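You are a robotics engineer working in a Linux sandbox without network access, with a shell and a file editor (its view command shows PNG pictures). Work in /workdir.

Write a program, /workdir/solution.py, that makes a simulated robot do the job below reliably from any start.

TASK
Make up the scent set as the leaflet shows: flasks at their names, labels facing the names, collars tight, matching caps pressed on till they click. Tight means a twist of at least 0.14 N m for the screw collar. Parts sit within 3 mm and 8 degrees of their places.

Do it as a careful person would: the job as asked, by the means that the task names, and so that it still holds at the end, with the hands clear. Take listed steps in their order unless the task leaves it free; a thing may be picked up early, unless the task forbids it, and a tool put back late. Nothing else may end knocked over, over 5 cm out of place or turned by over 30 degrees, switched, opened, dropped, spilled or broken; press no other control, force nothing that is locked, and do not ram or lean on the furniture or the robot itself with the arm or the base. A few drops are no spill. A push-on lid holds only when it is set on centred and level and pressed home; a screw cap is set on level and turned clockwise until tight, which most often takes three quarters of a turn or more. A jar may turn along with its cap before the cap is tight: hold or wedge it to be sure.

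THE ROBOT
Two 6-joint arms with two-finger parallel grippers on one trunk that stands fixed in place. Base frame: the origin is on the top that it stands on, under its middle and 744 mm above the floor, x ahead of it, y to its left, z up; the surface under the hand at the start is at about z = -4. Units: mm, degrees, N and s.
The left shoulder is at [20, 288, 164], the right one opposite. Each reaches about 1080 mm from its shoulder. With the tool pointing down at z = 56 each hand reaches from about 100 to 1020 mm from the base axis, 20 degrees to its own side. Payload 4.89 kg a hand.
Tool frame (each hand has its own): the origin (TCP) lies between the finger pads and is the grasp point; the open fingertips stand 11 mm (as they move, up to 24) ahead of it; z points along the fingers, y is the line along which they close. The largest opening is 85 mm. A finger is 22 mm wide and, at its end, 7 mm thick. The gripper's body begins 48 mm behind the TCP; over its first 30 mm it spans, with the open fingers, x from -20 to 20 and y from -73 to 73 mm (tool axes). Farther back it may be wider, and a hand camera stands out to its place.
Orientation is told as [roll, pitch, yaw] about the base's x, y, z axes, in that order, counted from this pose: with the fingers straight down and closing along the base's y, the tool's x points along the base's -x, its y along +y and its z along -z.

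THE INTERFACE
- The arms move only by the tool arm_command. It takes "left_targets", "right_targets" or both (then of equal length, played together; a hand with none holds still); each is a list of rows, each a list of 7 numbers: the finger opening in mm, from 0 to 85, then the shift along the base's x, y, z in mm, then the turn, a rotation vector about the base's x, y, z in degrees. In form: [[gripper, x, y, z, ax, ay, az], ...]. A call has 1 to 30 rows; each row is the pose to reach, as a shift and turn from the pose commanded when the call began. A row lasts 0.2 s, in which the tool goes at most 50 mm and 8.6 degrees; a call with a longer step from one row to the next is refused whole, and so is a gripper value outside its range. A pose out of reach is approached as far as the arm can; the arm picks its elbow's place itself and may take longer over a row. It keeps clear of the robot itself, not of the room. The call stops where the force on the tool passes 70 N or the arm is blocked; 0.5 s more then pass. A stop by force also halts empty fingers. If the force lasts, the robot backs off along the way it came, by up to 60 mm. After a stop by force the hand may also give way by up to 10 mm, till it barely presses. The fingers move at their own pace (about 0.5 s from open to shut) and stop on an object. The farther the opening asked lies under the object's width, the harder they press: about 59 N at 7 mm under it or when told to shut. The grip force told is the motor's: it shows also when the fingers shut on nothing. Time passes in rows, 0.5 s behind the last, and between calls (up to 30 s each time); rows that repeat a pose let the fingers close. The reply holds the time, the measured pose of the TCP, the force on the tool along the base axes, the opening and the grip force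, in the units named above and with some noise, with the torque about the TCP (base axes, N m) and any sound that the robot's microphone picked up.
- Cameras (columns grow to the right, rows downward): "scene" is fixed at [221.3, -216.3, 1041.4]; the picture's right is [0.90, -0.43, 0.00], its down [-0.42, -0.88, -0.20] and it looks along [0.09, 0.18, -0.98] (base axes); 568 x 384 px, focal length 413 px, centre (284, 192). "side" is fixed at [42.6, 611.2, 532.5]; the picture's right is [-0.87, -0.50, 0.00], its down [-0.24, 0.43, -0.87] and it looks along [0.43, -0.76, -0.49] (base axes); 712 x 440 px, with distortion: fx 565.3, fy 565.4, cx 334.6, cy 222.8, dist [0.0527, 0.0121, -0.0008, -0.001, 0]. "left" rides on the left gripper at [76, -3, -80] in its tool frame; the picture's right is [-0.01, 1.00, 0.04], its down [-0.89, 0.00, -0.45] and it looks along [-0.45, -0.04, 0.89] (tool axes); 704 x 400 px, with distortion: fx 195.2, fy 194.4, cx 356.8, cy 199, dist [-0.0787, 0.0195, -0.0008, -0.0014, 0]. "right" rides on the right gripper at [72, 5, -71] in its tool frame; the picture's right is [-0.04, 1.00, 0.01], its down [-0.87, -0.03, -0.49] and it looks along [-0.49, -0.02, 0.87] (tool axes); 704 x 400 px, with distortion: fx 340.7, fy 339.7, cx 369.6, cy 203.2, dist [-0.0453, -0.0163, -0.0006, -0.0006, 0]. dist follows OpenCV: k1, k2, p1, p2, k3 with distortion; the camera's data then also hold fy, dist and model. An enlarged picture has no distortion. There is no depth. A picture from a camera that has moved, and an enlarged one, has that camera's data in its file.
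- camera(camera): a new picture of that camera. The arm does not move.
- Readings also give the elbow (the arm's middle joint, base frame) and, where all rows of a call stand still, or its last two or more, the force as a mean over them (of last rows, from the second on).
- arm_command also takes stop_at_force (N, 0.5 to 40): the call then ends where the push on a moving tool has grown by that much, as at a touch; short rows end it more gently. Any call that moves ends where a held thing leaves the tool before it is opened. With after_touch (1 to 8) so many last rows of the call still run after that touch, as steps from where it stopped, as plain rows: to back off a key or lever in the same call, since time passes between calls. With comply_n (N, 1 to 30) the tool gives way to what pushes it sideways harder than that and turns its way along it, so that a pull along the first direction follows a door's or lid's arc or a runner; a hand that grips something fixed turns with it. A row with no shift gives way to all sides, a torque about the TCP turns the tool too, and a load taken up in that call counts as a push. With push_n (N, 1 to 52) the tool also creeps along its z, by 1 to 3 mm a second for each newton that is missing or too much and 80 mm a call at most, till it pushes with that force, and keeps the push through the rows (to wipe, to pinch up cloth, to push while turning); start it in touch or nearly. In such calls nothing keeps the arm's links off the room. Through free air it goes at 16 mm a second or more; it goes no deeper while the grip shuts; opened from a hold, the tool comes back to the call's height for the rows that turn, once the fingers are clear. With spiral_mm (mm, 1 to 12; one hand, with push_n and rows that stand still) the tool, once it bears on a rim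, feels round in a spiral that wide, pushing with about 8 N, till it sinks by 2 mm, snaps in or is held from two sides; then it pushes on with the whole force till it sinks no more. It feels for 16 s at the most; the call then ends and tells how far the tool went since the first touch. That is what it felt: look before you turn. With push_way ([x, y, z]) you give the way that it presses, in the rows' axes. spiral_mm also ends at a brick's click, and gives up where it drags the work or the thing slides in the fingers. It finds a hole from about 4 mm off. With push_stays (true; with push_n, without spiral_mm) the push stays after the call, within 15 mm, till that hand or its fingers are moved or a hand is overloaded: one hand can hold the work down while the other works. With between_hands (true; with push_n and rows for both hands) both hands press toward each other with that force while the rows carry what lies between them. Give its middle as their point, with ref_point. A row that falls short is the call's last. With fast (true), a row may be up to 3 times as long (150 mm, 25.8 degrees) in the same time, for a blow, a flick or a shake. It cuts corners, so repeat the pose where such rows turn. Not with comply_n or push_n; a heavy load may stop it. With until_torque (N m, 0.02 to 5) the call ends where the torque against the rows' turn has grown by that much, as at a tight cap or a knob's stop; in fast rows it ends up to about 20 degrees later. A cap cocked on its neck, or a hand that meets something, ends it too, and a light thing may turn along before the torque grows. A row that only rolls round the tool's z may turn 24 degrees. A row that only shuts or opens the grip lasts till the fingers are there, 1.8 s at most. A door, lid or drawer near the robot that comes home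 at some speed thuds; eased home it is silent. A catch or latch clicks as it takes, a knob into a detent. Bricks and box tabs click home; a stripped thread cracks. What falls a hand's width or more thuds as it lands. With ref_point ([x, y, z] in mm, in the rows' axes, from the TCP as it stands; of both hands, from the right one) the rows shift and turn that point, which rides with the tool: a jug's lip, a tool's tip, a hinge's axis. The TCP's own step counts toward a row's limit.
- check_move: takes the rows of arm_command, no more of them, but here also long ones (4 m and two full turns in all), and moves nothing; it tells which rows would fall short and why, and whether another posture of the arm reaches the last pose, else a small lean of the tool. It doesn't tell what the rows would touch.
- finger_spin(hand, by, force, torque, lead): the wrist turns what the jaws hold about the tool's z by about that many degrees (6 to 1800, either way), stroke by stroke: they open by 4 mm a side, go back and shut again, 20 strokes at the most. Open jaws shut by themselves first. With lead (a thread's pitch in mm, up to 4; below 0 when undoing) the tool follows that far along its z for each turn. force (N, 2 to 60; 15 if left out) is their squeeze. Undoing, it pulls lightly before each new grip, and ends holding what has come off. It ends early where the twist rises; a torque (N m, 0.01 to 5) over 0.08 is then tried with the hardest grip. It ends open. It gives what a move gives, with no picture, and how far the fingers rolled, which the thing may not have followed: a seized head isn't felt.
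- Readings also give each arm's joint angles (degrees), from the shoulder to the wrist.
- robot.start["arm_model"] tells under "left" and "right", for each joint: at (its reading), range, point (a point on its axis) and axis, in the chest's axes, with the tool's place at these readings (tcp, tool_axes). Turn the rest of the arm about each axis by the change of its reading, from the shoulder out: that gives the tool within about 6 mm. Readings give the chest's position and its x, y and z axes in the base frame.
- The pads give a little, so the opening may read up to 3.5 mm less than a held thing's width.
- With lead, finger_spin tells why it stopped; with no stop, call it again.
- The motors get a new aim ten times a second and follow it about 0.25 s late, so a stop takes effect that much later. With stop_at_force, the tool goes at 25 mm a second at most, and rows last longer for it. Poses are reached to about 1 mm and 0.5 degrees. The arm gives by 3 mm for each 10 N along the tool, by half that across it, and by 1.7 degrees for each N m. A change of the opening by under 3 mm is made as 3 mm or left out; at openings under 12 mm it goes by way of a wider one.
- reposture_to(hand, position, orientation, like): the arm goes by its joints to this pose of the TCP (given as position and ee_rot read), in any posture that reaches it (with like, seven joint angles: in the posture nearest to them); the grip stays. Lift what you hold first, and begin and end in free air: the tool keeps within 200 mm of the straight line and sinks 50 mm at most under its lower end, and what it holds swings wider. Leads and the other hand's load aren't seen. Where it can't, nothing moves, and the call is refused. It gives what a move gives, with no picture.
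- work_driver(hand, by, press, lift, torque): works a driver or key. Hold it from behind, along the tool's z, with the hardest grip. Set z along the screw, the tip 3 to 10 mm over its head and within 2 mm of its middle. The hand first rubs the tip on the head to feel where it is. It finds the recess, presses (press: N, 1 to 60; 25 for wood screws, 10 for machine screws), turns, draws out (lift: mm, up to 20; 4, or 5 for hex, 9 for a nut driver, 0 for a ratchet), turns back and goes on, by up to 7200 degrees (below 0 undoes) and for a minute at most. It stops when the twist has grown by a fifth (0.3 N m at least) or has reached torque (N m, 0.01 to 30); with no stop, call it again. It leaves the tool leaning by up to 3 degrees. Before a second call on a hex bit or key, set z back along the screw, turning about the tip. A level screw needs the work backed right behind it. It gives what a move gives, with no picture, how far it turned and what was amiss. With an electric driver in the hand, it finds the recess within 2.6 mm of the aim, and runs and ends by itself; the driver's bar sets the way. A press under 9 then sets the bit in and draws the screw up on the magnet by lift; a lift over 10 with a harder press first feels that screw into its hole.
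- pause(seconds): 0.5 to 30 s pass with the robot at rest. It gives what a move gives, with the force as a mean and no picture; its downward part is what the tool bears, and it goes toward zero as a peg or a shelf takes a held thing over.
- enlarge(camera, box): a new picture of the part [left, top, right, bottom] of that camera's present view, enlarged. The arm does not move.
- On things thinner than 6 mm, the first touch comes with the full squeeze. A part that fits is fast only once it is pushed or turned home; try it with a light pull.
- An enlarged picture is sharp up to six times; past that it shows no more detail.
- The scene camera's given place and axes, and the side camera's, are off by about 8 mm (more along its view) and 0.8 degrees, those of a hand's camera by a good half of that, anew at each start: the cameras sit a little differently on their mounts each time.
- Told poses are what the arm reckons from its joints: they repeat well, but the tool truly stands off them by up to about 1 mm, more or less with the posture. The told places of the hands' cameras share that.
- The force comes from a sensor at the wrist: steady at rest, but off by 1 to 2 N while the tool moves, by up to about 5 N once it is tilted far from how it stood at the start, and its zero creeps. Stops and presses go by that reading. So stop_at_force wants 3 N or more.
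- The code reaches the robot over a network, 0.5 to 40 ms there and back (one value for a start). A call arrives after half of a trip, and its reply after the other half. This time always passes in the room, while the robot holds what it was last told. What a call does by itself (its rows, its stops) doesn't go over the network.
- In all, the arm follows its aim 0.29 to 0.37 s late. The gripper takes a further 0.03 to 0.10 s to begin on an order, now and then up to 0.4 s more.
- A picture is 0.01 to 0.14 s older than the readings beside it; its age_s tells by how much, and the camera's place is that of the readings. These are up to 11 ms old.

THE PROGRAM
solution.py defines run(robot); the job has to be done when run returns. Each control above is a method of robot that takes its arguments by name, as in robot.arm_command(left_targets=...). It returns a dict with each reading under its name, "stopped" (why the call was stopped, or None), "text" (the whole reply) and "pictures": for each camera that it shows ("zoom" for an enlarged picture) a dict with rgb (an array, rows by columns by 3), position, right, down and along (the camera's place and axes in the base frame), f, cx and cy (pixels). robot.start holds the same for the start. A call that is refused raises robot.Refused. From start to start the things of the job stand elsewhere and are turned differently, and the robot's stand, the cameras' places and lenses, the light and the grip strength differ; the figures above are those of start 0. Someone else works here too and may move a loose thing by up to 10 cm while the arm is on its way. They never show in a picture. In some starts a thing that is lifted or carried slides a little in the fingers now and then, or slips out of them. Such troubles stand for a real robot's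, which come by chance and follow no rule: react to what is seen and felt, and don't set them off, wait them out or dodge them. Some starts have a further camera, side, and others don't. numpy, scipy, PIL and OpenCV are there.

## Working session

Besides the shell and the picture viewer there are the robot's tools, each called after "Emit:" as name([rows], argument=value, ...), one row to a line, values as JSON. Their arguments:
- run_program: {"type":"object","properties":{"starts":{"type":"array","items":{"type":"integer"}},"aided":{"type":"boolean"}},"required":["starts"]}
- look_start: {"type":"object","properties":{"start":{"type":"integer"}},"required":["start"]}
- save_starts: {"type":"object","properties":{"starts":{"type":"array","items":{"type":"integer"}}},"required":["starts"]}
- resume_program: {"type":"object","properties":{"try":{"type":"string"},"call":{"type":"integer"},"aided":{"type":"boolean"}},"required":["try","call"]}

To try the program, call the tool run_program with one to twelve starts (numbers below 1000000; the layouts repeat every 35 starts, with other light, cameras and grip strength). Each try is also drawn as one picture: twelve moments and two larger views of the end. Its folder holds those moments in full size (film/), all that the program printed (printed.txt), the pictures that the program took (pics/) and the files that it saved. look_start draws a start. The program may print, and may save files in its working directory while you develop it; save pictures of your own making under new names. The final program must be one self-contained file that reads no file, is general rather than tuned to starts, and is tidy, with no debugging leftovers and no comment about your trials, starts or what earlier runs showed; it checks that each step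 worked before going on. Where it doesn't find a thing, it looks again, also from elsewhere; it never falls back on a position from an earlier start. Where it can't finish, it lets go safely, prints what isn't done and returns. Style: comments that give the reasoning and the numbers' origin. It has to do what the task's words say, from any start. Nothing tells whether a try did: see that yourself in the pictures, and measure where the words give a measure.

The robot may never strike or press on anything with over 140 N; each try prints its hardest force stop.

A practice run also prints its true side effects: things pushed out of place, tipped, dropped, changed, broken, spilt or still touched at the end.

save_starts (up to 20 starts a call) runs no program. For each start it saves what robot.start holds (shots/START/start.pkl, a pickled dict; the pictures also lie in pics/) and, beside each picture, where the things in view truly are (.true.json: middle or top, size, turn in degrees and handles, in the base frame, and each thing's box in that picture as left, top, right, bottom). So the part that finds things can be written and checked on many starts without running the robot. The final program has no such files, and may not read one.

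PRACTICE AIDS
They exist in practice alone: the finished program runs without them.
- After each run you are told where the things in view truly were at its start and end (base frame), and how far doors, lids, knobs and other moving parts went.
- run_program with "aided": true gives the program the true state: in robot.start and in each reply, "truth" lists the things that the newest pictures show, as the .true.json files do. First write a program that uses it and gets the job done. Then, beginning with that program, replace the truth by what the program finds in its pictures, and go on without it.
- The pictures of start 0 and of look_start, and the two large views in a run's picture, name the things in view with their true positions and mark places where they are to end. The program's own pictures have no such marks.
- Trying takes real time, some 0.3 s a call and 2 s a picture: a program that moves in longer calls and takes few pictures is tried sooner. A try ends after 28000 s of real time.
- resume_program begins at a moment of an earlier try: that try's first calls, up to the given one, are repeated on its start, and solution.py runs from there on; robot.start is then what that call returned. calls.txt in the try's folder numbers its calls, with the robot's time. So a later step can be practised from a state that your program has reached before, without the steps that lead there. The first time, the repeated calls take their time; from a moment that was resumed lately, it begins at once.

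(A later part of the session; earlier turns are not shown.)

```bash
cd /workdir && cat src/c_arm.py src/d_parts.py
```

```text
# ---------------------------------------------------------------- arms

ROW_MM, ROW_DEG, ROWS = 42.0, 7.5, 30  # a little inside the interface's limits
WRIST_RANGE = 165.0                    # joint 6 ends at 175 degrees


class Arm:
    """One arm with its gripper and its camera."""

    def __init__(self, robot, side):
        self.robot, self.side = robot, side
        self.mirror = 1 if side == "left" else -1
        self.foot = np.array(robot.start["arm_model"][side]["point"][0], float)
        self.heard = ""
        self.read(robot.start)
        self.aim, self.opening = self.tool, min(self.width, 85.0)
        self.lens = robot.start["pictures"][side]
        self.mount = inverse(self.tool) @ camera_pose(self.lens)
        self.camera_lean = -np.degrees(np.arcsin(self.mount[0, 2]))
        self.camera_error = np.eye(4)
        self.white, self.table_saturation = np.ones(3, np.float32), 0.3

    def read(self, reply):
        def value(name):
            return np.array(reply[f"{self.side}_{name}"], float)

        axes = Rotation.from_euler("xyz", value("ee_rot"), degrees=True).as_matrix()
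        self.tool = pose(value("position"), axes @ TOOL_DOWN)
        self.force, self.width = value("force"), float(value("gripper_width"))
        self.heard += str(reply.get("heard") or "")
        return reply

    @property
    def position(self):
        return self.tool[:3, 3].copy()

    def rows(self, steps):
        """Rows for these poses, with rotation vectors that run on past half a turn."""
        rows, last = [], np.zeros(3)
        for step in steps:
            vector = turn_vector(step[:3, :3] @ self.aim[:3, :3].T)
            last = min((vector + unit(vector) * 360 * turns for turns in (-1, 0, 1)),
                       key=lambda other: length(other - last))
            rows.append([self.opening, *(step[:3, 3] - self.aim[:3, 3]), *last])
        return np.array(rows).tolist()

    def play(self, steps, **options):
        """One call. Rows count from the commanded pose, which self.aim keeps track of."""
        reply = self.read(self.robot.arm_command(**{f"{self.side}_targets": self.rows(steps)},
                                                 **options))
        miss = self.position - steps[-1][:3, 3]
        twist = turn_vector(self.tool[:3, :3] @ steps[-1][:3, :3].T)
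        if reply["stopped"]:
            share = 1.0
        elif length(self.force) > 2.5:  # the arm gives way, its command does not
            share = 0.0
        else:  # friction leaves about 0.3 mm by chance; a lasting miss is an error of the aim
            share = 0.25 if length(miss) < 1.5 and length(twist) < 1 else 1.0
        self.aim = varied(steps[-1], [*(miss * share), *(twist * share), 0])
        return reply

    def grip(self, opening):
        self.opening = float(np.clip(opening, 0, 85))
        return self.play([self.aim])

    def middle_axes(self, tool):
        """The tool's axes at this pose, but with joint 6 in the middle of its range.

        From the arm model: the wrist's centre lies 242 mm behind the TCP and 133 mm
        beside the arm's plane, and joint 6 reads zero when the tool's x lies in that plane.
        """
        wrist = (apply(tool, [0, 0, -242]) - self.foot)[:2]
        aside = np.degrees(np.arcsin(min(133 / length(wrist), 1)))
        across = level(heading_of(wrist) + self.mirror * aside + 90)
        z = tool[:3, 2]
        x = unit(np.cross(across, z))
        return np.column_stack([x, np.cross(z, x), z])

    def middle_yaw(self, tool):
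        return yaw_and_lean(self.middle_axes(tool))[0]

    def bulk(self, tool):
        """Points on the gripper's body, on the camera, and under the two wrist joints."""
        body = lathed((38, -80), (42, -150))[::4]
        camera = apply(self.mount, box_corners([-24, 24], [-24, 24], [-28, 3]))
        wrist = apply(tool, [0, 0, -242])
        joints = [lathed((45, -45))[::4] + wrist + self.middle_axes(tool)[:, 0] * back
                  for back in (0, 100)]
        return np.vstack([apply(tool, body), apply(tool, camera), *joints])

    def wrist_angle(self, tool):
        return wrap(yaw_and_lean(tool)[0] - self.middle_yaw(tool))

    def line(self, start, end, count):
        """Places between two poses: straight, but bent round the foot, where the arm can't go."""
        places = np.linspace(start[:3, 3], end[:3, 3], count)
        out = (places - self.foot) * [1, 1, 0]
        least = np.linspace(*np.minimum(length(out[[0, -1]]), 300), count)
        return places + unit(out) * np.maximum(least - length(out), 0)[:, None]

    def leg(self, start, end):
        """Poses from start to end, a row apart, turning the way round that joint 6 allows."""
        yaws = [self.middle_yaw(tool) + self.wrist_angle(tool) for tool in (start, end)]
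        leans = [yaw_and_lean(tool)[1] for tool in (start, end)]
        sweep = abs(yaws[1] - yaws[0]) + length(leans[1] - leans[0])
        way = 20 * length(np.diff(self.line(start, end, 21), axis=0)).max()
        count = int(max(way / ROW_MM, sweep / ROW_DEG)) + 2
        steps = zip(self.line(start, end, count),
                    np.linspace(*yaws, count), np.linspace(*leans, count))
        return [pose(place, tool_axes(yaw, lean)) for place, yaw, lean in steps][1:]

    def path(self, stations):
        legs = zip([self.aim, *stations], stations)
        return [step for start, end in legs if not np.allclose(start, end)
                for step in self.leg(start, end)] or [self.aim]

    def can_reach(self, *stations):
        if any(abs(self.wrist_angle(tool)) > WRIST_RANGE for tool in stations[1:]):
            return False
        rows = self.rows(self.path(stations))
        picks = np.unique(np.linspace(0, len(rows) - 1, ROWS).round().astype(int))
        reply = self.robot.check_move(**{f"{self.side}_targets": [rows[i] for i in picks]})
        return f"{self.side} hand would fall short" not in reply

    def move(self, *stations):
        steps = self.path(stations)
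        for first in range(0, len(steps), ROWS):
            reply = self.play(steps[first:first + ROWS])
            if reply["stopped"]:
                raise Failed(f"the {self.side} arm {reply['stopped']}")

    def feel(self, target, pace):
        """Go straight on, by pace mm a row, till 5 N tell of a touch. Gives the way left."""
        start, end = self.aim[:3, 3], target[:3, 3]
        places = np.linspace(start, end, int(length(end - start) / pace) + 2)[1:]
        steps = [pose(place, target[:3, :3]) for place in places]
        for first in range(0, len(steps), ROWS):
            if self.play(steps[first:first + ROWS], stop_at_force=5)["stopped"]:
                break
        return (end - self.position) @ unit(end - start)

    def rise(self, height):
        self.move(shifted(self.aim, UP * height))

    def route(self, target, height, start=None):
        """Stations: up to this height, across, and down to the target."""
        ends = self.aim if start is None else start, target
        return *(shifted(tool, UP * max(height - tool[2, 3], 0)) for tool in ends), target

    def picture(self, points=None):
        """An enlarged, undistorted picture of these points, or of the whole view."""
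        size = np.array(self.lens["rgb"].shape[1::-1])
        low, high = np.zeros(2), size
        if points is not None:
            seen = apply(inverse(self.tool @ self.mount @ self.camera_error), points)
            slope = seen[:, :2] / np.maximum(seen[:, 2:], 10)
            pixels = slope * self.lens["f"] + [self.lens["cx"], self.lens["cy"]]
            middle = np.clip((pixels.min(0) + pixels.max(0)) / 2, size / 12, size * 11 / 12)
            half = np.maximum(np.ptp(pixels, axis=0) / 2, size / 12)  # sharp up to six times
            low, high = np.maximum(middle - half, 0), np.minimum(middle + half, size)
        reply = self.robot.enlarge(camera=self.side, box=[int(v) for v in (*low, *high)])
        return View(reply["pictures"]["zoom"], self)

    def viewpoint(self, point, heading, slant, distance, ahead=25):
        """The tool's pose from which the camera sees a point.

        The line of sight has this heading, leans by slant from the vertical and by ahead
        from the tool's z (the camera's own axis leans by 20 to 30 degrees).
        """
        axes = tool_axes(heading, level(heading - 90) * (slant - ahead))
        sight = axes @ turn([0, -ahead, 0])[:, 2]
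        return pose(point - sight * distance - axes @ self.mount[:3, 3], axes)


# ---------------------------------------------------------------- the parts

# Sizes were measured in calibrated close views, for a tray with a pitch of 66.3 mm. The whole
# set scales with the tray; each thing's frame carries that scale.
# The tray's frame lies on its top amid the pockets, with the name tags toward -x.
POCKETS = [(1.5 - index) * 66.3 for index in range(4)]  # along the tray's y
TRAY_HEIGHT, POCKET_DEPTH = 25.0, 15.7
TRAY = Shape([box_corners([-39.05, 31.75], [-136.5, 136.5], [-0.01, 0])],
             [rectangle((-35.7, -21.3), (y - 24.25, y + 24.25), 0.3) for y in POCKETS]
             + [rectangle((-17, 17), (y - 17, y + 17), 0) for y in POCKETS], spacing=3)
ROUND_POCKET = Shape([box_corners([-38, 38], [-38, 38], [0, 20])])  # what a close view takes in


def flask_shape():
    corner = ring(2.3, 0, 12)[:4] + [14, 14, 0]
    square = np.vstack([corner @ turn(UP * angle).T for angle in (0, 90, 180, 270)])
    body = np.vstack([square, square + UP * 54.2, square * 0.96 + UP * 55.2, ring(8.4, 57.3)])
    return Shape([body, lathed((8.2, 56), (8.2, 67.5))], [ring(6.15, 67.5)])


LABEL = box_corners([-16.3], range(-9, 10, 2), range(19, 51))  # on a flask's -x face
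PUMP_HEAD = Shape([lathed((5.95, 58), (5.95, 80.7), (5.15, 81.7)),
                   lathed((8.7, 56.9), (8.7, 58.5))], [ring(5.15, 81.7)])
WHOLE_PUMP = Shape(PUMP_HEAD.pieces + [lathed((1.9, 0), (1.9, 41)),
                                       lathed((4.5, 40), (4.5, 57.5))], [ring(5.15, 81.7)])
COLLAR_SHAPE = Shape([lathed((12.5, 0), (12.5, 14.6), (10.7, 16.5)),
                      lathed((9.3, 15), (9.3, 20.7))], [ring(6.5, 20.7), ring(9.6, 0)[::-1]])
CAP_SHAPE = Shape([lathed((13.45, 0), (13.45, 27.2), (11.7, 29.1))], [ring(9.8, 0)[::-1]])

# A part's frame has its origin at its lower end and z up its axis. Along that axis, heart is
# the middle of what shows best, and the fingertips come down to tips. Counted from the
# pocket's floor, its lower end meets the work at entry, comes to rest at touch, is home at seat.
# sure is a score of identify() that the part reaches and its look-alikes don't.
Kind = namedtuple("Kind", "name shape width top heart tips entry touch seat sure")
FLASK = Kind("flask", flask_shape(), 32.6, 67.9, 28.0, 29.0, POCKET_DEPTH, 0.0, 0.0, 0.58)
PUMP = Kind("pump", WHOLE_PUMP, 11.9, 81.7, 62.0, 61.5, 67.9, 11.5, 11.5, 0.62)
COLLAR = Kind("collar", COLLAR_SHAPE, 25.0, 20.7, 10.0, 3.5, 93.2, 63.5, 58.4, 0.66)
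CAP = Kind("cap", CAP_SHAPE, 26.9, 29.1, 14.5, 7.0, 93.2, 75.3, 74.0, 0.68)
STEPS = FLASK, PUMP, COLLAR, CAP  # the leaflet's order


@cache
def stack_under(kind):
    """The parts that come before this one, put together, as one shape in the flask's frame."""
    parts = STEPS[:STEPS.index(kind)]
    return Shape([piece + UP * part.seat for part in parts for piece in part.shape.pieces],
                 [loop + UP * part.seat for part in parts for loop in part.shape.loops])


# Hue, its play and the least saturation, once a picture is balanced on the tray's white top.
# A scent's tag, flask and cap share one colour.
SCENTS = "rose", "violet", "lime", "amber"
TINTS = {"rose": (340, 24, 0.2), "violet": (281, 22, 0.28), "lime": (98, 22, 0.36),
         "amber": (28, 17, 0.6), "gold": (42, 16, 0.5),
         "mat": (228, 28, 0.06), "table": (120, 50, 0.08)}


def ramp(excess, width):
    return np.clip(0.5 + excess / width, 0, 1)


def tinted(view, tint):
    """How well each pixel fits a tint, from 0 to 1."""
    hue, saturation, brightness = view.hsv
    if tint == "pale":
        ground = np.maximum(tinted(view, "mat"), tinted(view, "table"))
        light = ramp(brightness / np.median(brightness) - 0.8, 0.2)
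        return ramp(0.25 - saturation, 0.1) * light * (1 - ground * ramp(saturation - 0.1, 0.04))
    middle, play, least = TINTS[tint]
    if tint == "lime":  # the table is green too, but duller
        least = max(least, view.arm.table_saturation + 0.13)
    return ramp(play - np.abs(wrap(hue - middle)), 8) * ramp(saturation - least, least / 4)


def bare_ground(view):
    """A mask of the wide stretches of mat and of table in a view."""
    saturation = view.hsv[1]
    ground = np.zeros(saturation.shape, bool)
    for tint, most in (("mat", 0.35), ("table", view.arm.table_saturation + 0.13)):
        patches, _ = ndimage.label((tinted(view, tint) > 0.5) & (saturation < most))
        ground |= (np.bincount(patches.ravel())[patches] > ground.size / 100) & (patches > 0)
    return cv2.medianBlur(np.uint8(ground), 5)
```

```bash
cd /workdir && cat src/e_see.py src/f_grasp.py src/g_bench.py
```

```text
# ---------------------------------------------------------------- recognising things

def match_tray(view, guesses, reach, spread):
    """The tray as one view shows it: a bright bar first, then its tags and pockets."""
    brightness = view.rgb.max(2)
    bright = np.clip(brightness / np.percentile(brightness, 97), 0, 1)
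    _, rough = best_of(slide(view, TRAY, guesses, bright, reach, grain=2))
    _, rough = best_of(slide(view, TRAY, [rough], bright, 10, grain=2))
    # Its side walls are bright too and pull the rough match aside, so start beside it as well.
    beside = [(x, y, 0, 0, 0, 0, 0) for x in (0, -9, 9) for y in (0, -14, 14)][1:]
    return fit_nearby([view], TRAY, rough, spread, beside, (10, 8, 5, 3, 2, 1, 0.8))


def solve_camera(arm, sightings, tray):
    """Solve for the camera's error on its mount and the tray's pose and size together.

    The told camera is off by up to 15 mm along its view, but the arm's moves are good to a
    fraction of a millimetre, so the views agree on one tray only with the right correction.
    """
    spread = np.array([4, 4, 10, 0.5, 0.5, 0.5, 30, 30, 30, 0.01, 0.01, 10, 5])

    def misses(state):
        change = state * spread
        arm.camera_error = pose(change[:3], turn(change[3:6]))
        return np.concatenate([edges.misses(varied(tray, change[6:])) for edges in sightings])

    strength = np.concatenate([edges.strength for edges in sightings])
    state = np.zeros(len(spread))
    for tolerance in (20, 2, 0.4):
        state = solve(misses, state, strength, tolerance)
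    return np.median(np.abs(misses(state))), varied(tray, (state * spread)[6:])


def median_colour(views, points):
    return np.median(np.vstack([view.colours_at(points)[view.sees(points)] for view in views]), 0)


def read_tags(views, tray):
    """Which scent each pocket is for, by the colour of its name tag."""
    hues = []
    for y in POCKETS:
        tag = apply(tray, box_corners([-34, -23], y + np.linspace(-22, 22, 12), [0]))
        hues.append(cv2.cvtColor(median_colour(views, tag)[None, None], cv2.COLOR_RGB2HSV)[0, 0, 0])
    return min(itertools.permutations(SCENTS), key=lambda scents: sum(
        abs(wrap(hue - TINTS[scent][0])) for hue, scent in zip(hues, scents)))


GRID = 1.5  # the step of the maps that are searched for parts


def plane(floor, height):
    """A level grid over the mat and the table round it. floor is a frame under the tray."""
    x, y = np.mgrid[-260:260:GRID, -540:540:GRID]
    return apply(floor, np.dstack([x, y, np.full(x.shape, height)]))


def summits(score, points):
    """The (score, point) pairs of a map's peaks."""
    peaks = score == ndimage.maximum_filter(score, int(40 / GRID), mode="constant", cval=1)
    return [(worth, point) for worth, point in zip(score[peaks], points[peaks]) if worth > 0.03]


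def blobs(views, kind, tint, floor):
    """Places where the views agree on a free-standing thing of this tint and size."""
    layers = []
    for view in views:
        seen, solid = view.unblocked(), 1 - bare_ground(view)
        layers.append(np.dstack([seen, seen * solid, seen * solid * tinted(view, tint)]))

    def blurred(image, size):
        return cv2.GaussianBlur(image, (0, 0), size / GRID)

    def score(points):
        seen, solid, share = cv2.split(sum(view.sample(layer, view.project(points))
                                           for view, layer in zip(views, layers)))
        solid = ((solid + 0.01) / (seen + 0.01)) ** 4
        share = solid * np.sqrt(blurred(share / np.maximum(seen, 2), kind.width / 6))
        patch = blurred(share, kind.width * 0.3) - blurred(share, kind.width * 1.2)
        return patch * (1 - blurred(solid, 35)) ** 2

    planes = plane(floor, 7), plane(floor, TRAY_HEIGHT + 10)  # on the mat, and on the tray
    low, high = map(score, planes)
    return summits(np.maximum(low, high), np.where((low > high)[..., None], *planes))


def circles(views, points, radius):
    """How plainly the views show a level circle round each point of a plane, from 0 to 1.

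    Edges are complex numbers with twice their heading, so that it is all one which side is dark.
    """
    edges, count = 0, 0
    for view in views:
        pixels = view.project(points)
        seen = view.sample(cv2.erode(view.unblocked(), np.ones((7, 7))), pixels)
        x, y = np.gradient(np.log(view.sample(view.rgb, pixels) + 20), axis=(0, 1))
        edge = ((x + 1j * y) ** 2).sum(2)
        edges, count = edges + seen * edge / (abs(edge) + 0.06 ** 2), count + seen
    x, y = np.mgrid[-9:10, -9:10] * GRID
    rim = np.exp(-((np.hypot(x, y) - radius) / 1.2) ** 2)
    rim = rim / rim.sum() * np.exp(-2j * np.arctan2(y, x))
    return np.maximum(signal.fftconvolve(edges / np.maximum(count, 2), rim, "same").real, 0)


def standing_pumps(views, floor):
    """Pumps mirror the rack's colour, but their flange and top show as two circles.
    In the rack they hang 3 mm above the mat."""
    flanges, tops = plane(floor, 58 + 2), plane(floor, PUMP.top + 2)
    return summits(np.sqrt(circles(views, flanges, 8.7) * circles(views, tops, 5.7)), flanges)


def crossing(eyes, points):
    """The place nearest to the lines from the eyes through the points, and its worst miss."""
    across = [np.eye(3) - np.outer(way, way) for way in unit(np.subtract(points, eyes))]
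    place = np.linalg.solve(sum(across), sum(a @ eye for a, eye in zip(across, eyes)))
    return place, max(length(a @ (place - eye)) for a, eye in zip(across, eyes))


def showing(kind, frame):
    """The shape to look for: the rack or a flask hides a standing pump's tube."""
    return PUMP_HEAD if kind is PUMP and frame[2, 2] > 0.8 else kind.shape


def rough_poses(views, evidences, kind, point, attitudes):
    """Each attitude, placed where its silhouette best covers the evidence in all views."""
    frames = [pose(point, axes) @ pose(-UP * kind.heart) for axes in attitudes]
    shape = showing(kind, frames[0])
    middle, poses = shape.points.mean(0), []
    reach = 45 if kind is FLASK else 22  # the small parts have look-alikes 38 mm away
    slid = [slide(view, shape, frames, evidence, reach) for view, evidence in zip(views, evidences)]
    for frame, matches in zip(frames, zip(*slid)):
        place, miss = crossing([view.eye for view in views],
                               [apply(match, middle) for _, match in matches])
        score = np.mean([score for score, _ in matches]) - miss / 50
        poses.append((score, shifted(frame, place - apply(frame, middle))))
    return sorted(poses, key=lambda result: -result[0])


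def banded(views, cap):
    """From 0 to 1, how plainly a gold band shows 4 mm from the cap's open end."""
    contrasts = []
    for view in views:
        band, wall = (apply(cap, ring(13.45, z)) for z in (3.7, 9))
        facing = (unit(band - band.mean(0)) * unit(view.eye - band)).sum(1) > 0.2
        a, b = view.colours_at(band), view.colours_at(wall)
        contrasts += list(length((a - b) / (a + b + 20))[facing & view.sees(band)])
    return min(np.mean(contrasts or [0]) / 0.15, 1)


def attitude_groups(kind):
    """Lists of like attitudes: first standing and lying, then propped up on something."""
    spins = range(0, 90, 22) if kind is FLASK else [0]
    quarters = range(0, 360, 90)
    plain = [([0], 0, range(0, 90, 10) if kind is FLASK else [0])]
    plain += [(range(yaw, yaw + 90, 9), 90, [0]) for yaw in quarters]
    if kind in (COLLAR, CAP):  # only these stay standing on their heads
        plain.append(([0], 180, [0]))
    propped = [(range(yaw, yaw + 90, 23), tilt, spins) for tilt in (20, 45, 70) for yaw in quarters]
    for groups in (plain, propped):
        yield [[turn(UP * yaw) @ turn([tilt, 0, 0]) @ turn(UP * spin)
                for yaw in yaws for spin in spins] for yaws, tilt, spins in groups]


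def identify(views, kind, tint, point, floor):
    """How a part near this point stands or lies. Gives a score from 0 to 1 and the frame."""
    evidences = [tinted(view, tint) for view in views]
    spread = [3, 3, 3, 4, 4, 4 * (kind is FLASK), 0]
    trials = [(0.0, None)]
    for handicap, groups in zip((0, 0.03), attitude_groups(kind)):
        roughs = [rough for attitudes in groups for rough in
                  rough_poses(views, evidences, kind, point, floor[:3, :3] @ attitudes)[:2]]
        for cover, rough in sorted(roughs, key=lambda result: -result[0])[:12]:
            if cover < 0.15:
                break
            support, frame = fit_nearby(views, showing(kind, rough), rough, spread,
                                        each_way(3, 3, 3), about=rough @ pose(UP * kind.heart))
            unmarked = 1 - banded(views, frame) if kind is CAP else 0
            if -16 < lowest(kind.shape, frame) - floor[2, 3] < 65:  # from the table to the rack
                trials.append((0.75 * support + 0.25 * cover - 0.15 * unmarked - handicap, frame))
        if best_of(trials)[0] > 0.72:
            break
    return best_of(trials)


def locate(view, name, shape, frame):
    """Where a thing stands that is known to a few millimetres, and to its height exactly."""
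    support, frame = fit_nearby([view], shape, frame, [2, 2, 0, 0, 0, 1, 0], each_way(3, 3))
    if support < 0.5:
        raise Failed(f"the {name} is no longer where it was")
    return frame


def straightened(kind, frame):
    """The frame set upright, if it is off that by no more than a fit's noise."""
    tilt = swing(frame[:3, 2], UP)
    if length(tilt) > (1.8 if kind is PUMP else 4):
        return frame
    return varied(frame, [0, 0, 0, *tilt, 0], pose(apply(frame, UP * kind.heart)))


def bears_label(views, flask):
    """Whether the flask's -x face has the label, or None if no view shows that face.

    The glass mirrors the ground, so colour doesn't tell. But down a bare face the colour runs
    smoothly (it ripples by under 0.035), while paper and print make it jump (by over 0.09).
    """
    points, ripples = apply(flask, LABEL), []
    for view in views:
        facing = -unit(view.eye - points.mean(0)) @ unit(flask[:3, 0])
        if facing > 0.2 and view.sees(points).mean() > 0.8:
            profile = np.log(view.colours_at(points) + 20).reshape(10, -1, 3).mean(0)
            ripple = profile - ndimage.gaussian_filter1d(profile, 2.5, axis=0, mode="nearest")
            ripples.append((facing, length(ripple[3:-3]).mean()))
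    return bool(best_of(ripples)[1] > 0.055) if ripples else None


def labelled(views, flask):
    """The flask's frame turned so that its label is on -x, or None if the views can't tell."""
    faces = [flask @ pose(axes=turn(UP * angle)) for angle in range(0, 360, 90)]
    labels = [bears_label(views, face) for face in faces]
    for mark in (True, None):  # the face that shows it, else the only one that isn't seen
        if mark in labels:
            return faces[labels.index(mark)] if labels.count(mark) == 1 else None
    return None


# ---------------------------------------------------------------- choosing a grasp

SPARE = 7.0      # air between each open pad and the part
STEEPEST = 58.0  # leant any farther, the gripper's body would touch the table


def slant_of(tool, frame):
    """How far the tool will lean once the part that it holds is upright."""
    return angle_between(tool[:3, 2], -frame[:3, 2])


def grasps(kind, frame):
    """Tool poses that pinch the part across its axis, closing along a level line."""
    axes = rigid(frame)[:3, :3]
    lines = np.array([axes @ level(yaw) for yaw in range(0, 360, 90 if kind is FLASK else 15)])
    lines = lines[np.abs(lines[:, 2]) < np.abs(lines[:, 2]).min() + 0.1]
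    tools = []
    for y, lean in itertools.product(lines, (0, 15, -15, 30, -30, 44, -44, 57, -57)):
        z = turn(y * lean) @ unit(y * y[2] - UP)
        way = axes.T @ z
        # The 22 mm wide fingertip is set so that its leading corner ends at the given height.
        corner = 11 * length(way[:2])
        height = kind.tips + corner if way[2] < 0.3 else kind.top - 9 - corner
        if way[2] > 0.1 and kind is PUMP:  # the pads would lie on its flange
            continue
        tip = apply(frame, [*11 * way[:2], height])
        tip[2] = max(tip[2], lowest(kind.shape, frame) + 2.5 + 11 * length(z[:2]))
        tools.append(pose(tip - z * tip_ahead(kind.width),
                          np.column_stack([np.cross(y, z), y, z])))
    return tools


class Room:
    """Free space: a point is free where some view sees bare mat or table through it."""

    def __init__(self, views, floor, kind, frame):
        self.floor, self.kind, self.maps = floor, kind, []
        for view in views:
            rim = int(5 * view.pixels_per_mm(frame[:3, 3])) // 2 * 2 + 3
            part = cv2.dilate(view.silhouette(kind.shape, frame), np.ones((rim, rim)))
            free = np.uint8((bare_ground(view) | part) * view.unblocked())
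            inside, outside = (cv2.distanceTransform(mask, cv2.DIST_L2, 3)
                               for mask in (free, 1 - free))
            self.maps.append((view, np.pad((inside - outside)[1:-1, 1:-1], 1,
                                           constant_values=-1e5)))

    def clearance(self, points):
        return np.max([headroom(self.floor, points)]
                      + [view.sample(gaps, view.project(points)) / view.pixels_per_mm(points)
                         for view, gaps in self.maps], axis=0)

    def costs(self, arm, tools):
        """For each pose of the open hand, how deep it comes into what may be occupied."""
        fingers = np.vstack(finger_pieces(self.kind.width + 2 * SPARE))
        points = np.array([np.vstack([apply(tool, fingers), arm.bulk(tool)]) for tool in tools])
        gaps = self.clearance(points)
        over_mat = points[:, len(fingers):, 2] - self.floor[2, 3]
        gaps[:, len(fingers):] = np.minimum(gaps[:, len(fingers):], over_mat)
        depths = np.clip(8 - gaps, 0, 40)
        return (depths ** 3).sum(1) ** (1 / 3) / 2 + 100 * (over_mat.min(1) < 3)


def headroom(floor, points):
    """How far points are above all things. Baskets and finished flasks are 105 to 115 mm tall;
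    the leaflet rises behind the mat, leaning back, to 240 mm."""
    x, _, z = np.moveaxis(apply(inverse(floor), points), -1, 0)
    return np.minimum(z - 115, np.maximum(z - 245, 210 + 0.35 * z - x))


# ---------------------------------------------------------------- looking about

class Bench:
    """Both arms, and what is known of the place where they work."""

    def __init__(self, robot):
        self.left, self.right = Arm(robot, "left"), Arm(robot, "right")
        self.arm = None                 # the one at work; the other is parked
        self.tray = pose([285, 0, 30])  # only where the search for it begins
        self.trays = {}                 # the arms' reckonings differ by a millimetre or so
        self.scents = SCENTS            # pocket by pocket, once the name tags are read
        self.fitted = []                # (kind, pocket) of what is in the tray
        self.overviews, self.ruled_out = [], []

    @property
    def scale(self):
        return length(self.tray[:3, 0])

    @property
    def floor(self):
        """A frame on the mat under the tray."""
        return self.tray @ pose(-UP * TRAY_HEIGHT)

    @property
    def cruising(self):
        """The TCP's height at which the fingertips pass over everything on the table."""
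        return self.floor[2, 3] + 150

    def place_of(self, pocket, height):
        return self.tray @ pose([0, POCKETS[pocket], height - POCKET_DEPTH])

    def contents(self, but=None):
        """The (shape, frame) pairs of what is in the tray, but for one pocket if that is given."""
        return [(kind.shape, self.place_of(pocket, kind.seat))
                for kind, pocket in self.fitted if pocket != but]

    def park(self, arm):
        """Straight ahead of its foot: so its shoulder, which stands out sideways, is clear of
        the tray, and its hand is higher than the leaflet."""
        arm.opening = 85
        arm.move(*arm.route(pose([510, arm.mirror * 300, 290], tool_axes(0)), 230))

    def use(self, arm):
        if self.arm is not arm:
            if self.arm:
                self.park(self.arm)
            self.arm, self.tray = arm, self.trays.get(arm, self.tray)
            self.overviews = []

    def look_from(self, tool):
        arm = self.arm
        route = arm.route(tool, self.cruising)
        if headroom(self.floor, arm.bulk(tool)).min() < 5 or not arm.can_reach(*route):
            return False
        arm.opening = 85
        arm.move(*route)
        return True

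    def overview(self, x, y):
        """A picture from straight above this place, or from as near to that as the arm gets."""
        for farther in (0, 40, -40, 80):
            below = np.array([x + farther, y, 0])
            if self.look_from(self.arm.viewpoint(below, 0, 0, 340, self.arm.camera_lean - 5)):
                return self.arm.picture(box_corners([40, 540], [y - 400, y + 400], [0]))
        return None

    def search_tray(self, height_play):
        """Find the tray, first where it was last seen. Gives the overview that shows it."""
        for x, y in (self.tray[:2, 3], (280, -150), (280, 150), (350, 0), (220, 0)):
            if not (view := self.overview(x - 15, y)):
                continue
            guesses = [pose([x, y + aside, self.tray[2, 3]], turn(UP * yaw) * self.scale)
                       for aside in (-160, 0, 160) for yaw in range(-39, 40, 3)]
            support, tray = match_tray(view, guesses, 110, [8, 8, height_play, 0, 0, 3, 0])
            if support > 0.45:
                self.tray = tray
                return view
        raise Failed("the tray was not found")

    def calibrate(self):
        """View the tray with the wrist turned, leant and at several distances."""
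        arm = self.arm
        for _ in range(3):
            overview = self.search_tray(height_play=15)
            middle, sightings = arm.middle_yaw(pose(self.tray[:3, 3], TOOL_DOWN)), []
            for wrist, aside, slant, distance, ahead in (
                    (25, 0, 0, 310, 22), (70, -50, 42, 240, 15), (130, 30, 15, 250, 28),
                    (-15, 50, 25, 230, 25), (-65, -30, 8, 240, 28), (-120, 0, 35, 300, 18)):
                point, heading = apply(self.tray, [-10, aside, 0]), middle + arm.mirror * wrist
                if not any(self.look_from(arm.viewpoint(point, heading, lean, distance, ahead))
                           for lean in (slant, (slant + ahead) / 2, ahead)):
                    continue
                view = arm.picture(apply(self.tray, TRAY.points * 1.1))
                support, seen = match_tray(view, [self.tray], 30, [5, 5, 10, 1, 1, 3, 0])
                if support > 0.75:
                    sightings.append(view.edges(TRAY, seen, 0.8))
            if len(sightings) < 4:
                continue
            miss, tray = solve_camera(arm, sightings, self.tray)
            if miss < 0.4:
                self.tray = self.trays[arm] = tray
                views = [edges.view for edges in sightings]
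                bare = apply(tray, box_corners([24], range(-120, 121, 10), [0]))
                white = median_colour(views, bare)
                arm.white = white / white.mean()
                arm.table_saturation = np.median(overview.hsv[1][tinted(overview, "table") > 0.5])
                self.scents = read_tags(views, tray)
                return
        raise Failed(f"the {arm.side} camera's views of the tray do not agree")

    def survey(self, offset):
        """Look over the working arm's side of the mat; offset shifts the viewpoints."""
        self.search_tray(height_play=0)
        places = [apply(self.floor, [x + offset / 2, self.arm.mirror * (y - offset), 0])
                  for x, y in ((-50, 60), (-50, 200), (-50, 340), (150, 340), (150, 200), (150, 60))]
        self.overviews = [view for x, y, _ in places if (view := self.overview(x, y))]
        self.ruled_out = []
        if len(self.overviews) < 2:
            raise Failed("the arm can't get over the mat to look")

    def candidates(self, kind, tint):
        """Where the overviews may show such a part, likeliest first."""
        places, ranked = blobs(self.overviews, kind, tint, self.floor), []
        if kind is PUMP:  # the rack first, then whatever may be a fallen pump
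            places = [(score / 2, point) for score, point in places]
            places += standing_pumps(self.overviews, self.floor)
        taken = [self.place_of(pocket, 0)[:3, 3] for _, pocket in self.fitted]
        for score, point in places:
            x, y, z = apply(inverse(self.floor), point)
            if any(length((point - other)[:2]) < 20 for other in taken + self.ruled_out):
                continue
            on_tray = abs(x) < 45 and abs(y) < 145
            usual = -150 < x < 215 and y * self.arm.mirror > -10 and not on_tray
            if z > 50:  # the rack is along the mat's far edge
                usual = usual and x > 90
            ranked.append((score if usual else score / 3, point))
        return [point for _, point in sorted(ranked, key=lambda result: -result[0])]

    def viewpoints(self, point, headings):
        """Visit places that see the point from well apart, in the order of these headings."""
        used = []
        for apart, heading in itertools.product((85, 55, 25), headings):
            if all(abs(wrap(heading - other)) > apart for other in used):
                if any(self.look_from(self.arm.viewpoint(point, heading, 33, 245, ahead))
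                       for ahead in (28, 10)):
                    used.append(heading)
                    yield

    def examine(self, kind, tint, point):
        """Close views of a candidate. Gives its frame, whether it is known which way round
        it goes, and the room about it; or None if it isn't such a part."""
        room = Room(self.overviews, self.floor, kind, pose(point - UP * kind.heart))
        middle = self.arm.middle_yaw(pose(point, TOOL_DOWN))

        def merit(heading):  # a free line of sight, and little turning of the wrist
            sight = point + np.outer([50, 80, 110], UP - 0.65 * level(heading))
            return min(room.clearance(sight).min(), 15) - abs(wrap(heading - middle)) / 20

        headings = sorted(range(0, 360, 30), key=merit, reverse=True)
        reach = 60 if kind in (FLASK, PUMP) else 40
        close, wide, found = [], [], None
        for _ in itertools.islice(self.viewpoints(point, headings), 4):
            close.append(self.arm.picture(point + box_corners(*[(-reach, reach)] * 2, [-20, 20]))
                         .behind(self.contents()))
            wide.append(self.arm.picture(point + box_corners(*[(-150, 150)] * 2, [0])))
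            if len(close) < 2:
                continue
            score, frame = identify(close, kind, tint, point, self.floor)
            if score >= kind.sure:
                frame = straightened(kind, frame)
                facing = labelled(close, frame) if kind is FLASK else frame
                found = (frame if facing is None else facing, facing is not None,
                         Room(self.overviews + wide, self.floor, kind, frame))
                if facing is not None or frame[2, 2] < 0.7:
                    break
            elif score < kind.sure - 0.12 or len(close) > 2:  # a near miss gets a third view
                break
        return found

    def find(self, kind, tint, hint):
        """Find a loose part; where it isn't, look again and from other places."""
        if hint is not None and (found := self.examine(kind, tint, hint)):
            return found
        for offset, count in ((None, 2), (0, 5), (90, 7)):
            if offset is not None:
                self.survey(offset)
            for point in self.candidates(kind, tint)[:count] if self.overviews else ():
                self.ruled_out.append(point)
                if found := self.examine(kind, tint, point):
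                    return found
        raise BeyondArm(f"the {self.arm.side} arm finds no {kind.name}")
```

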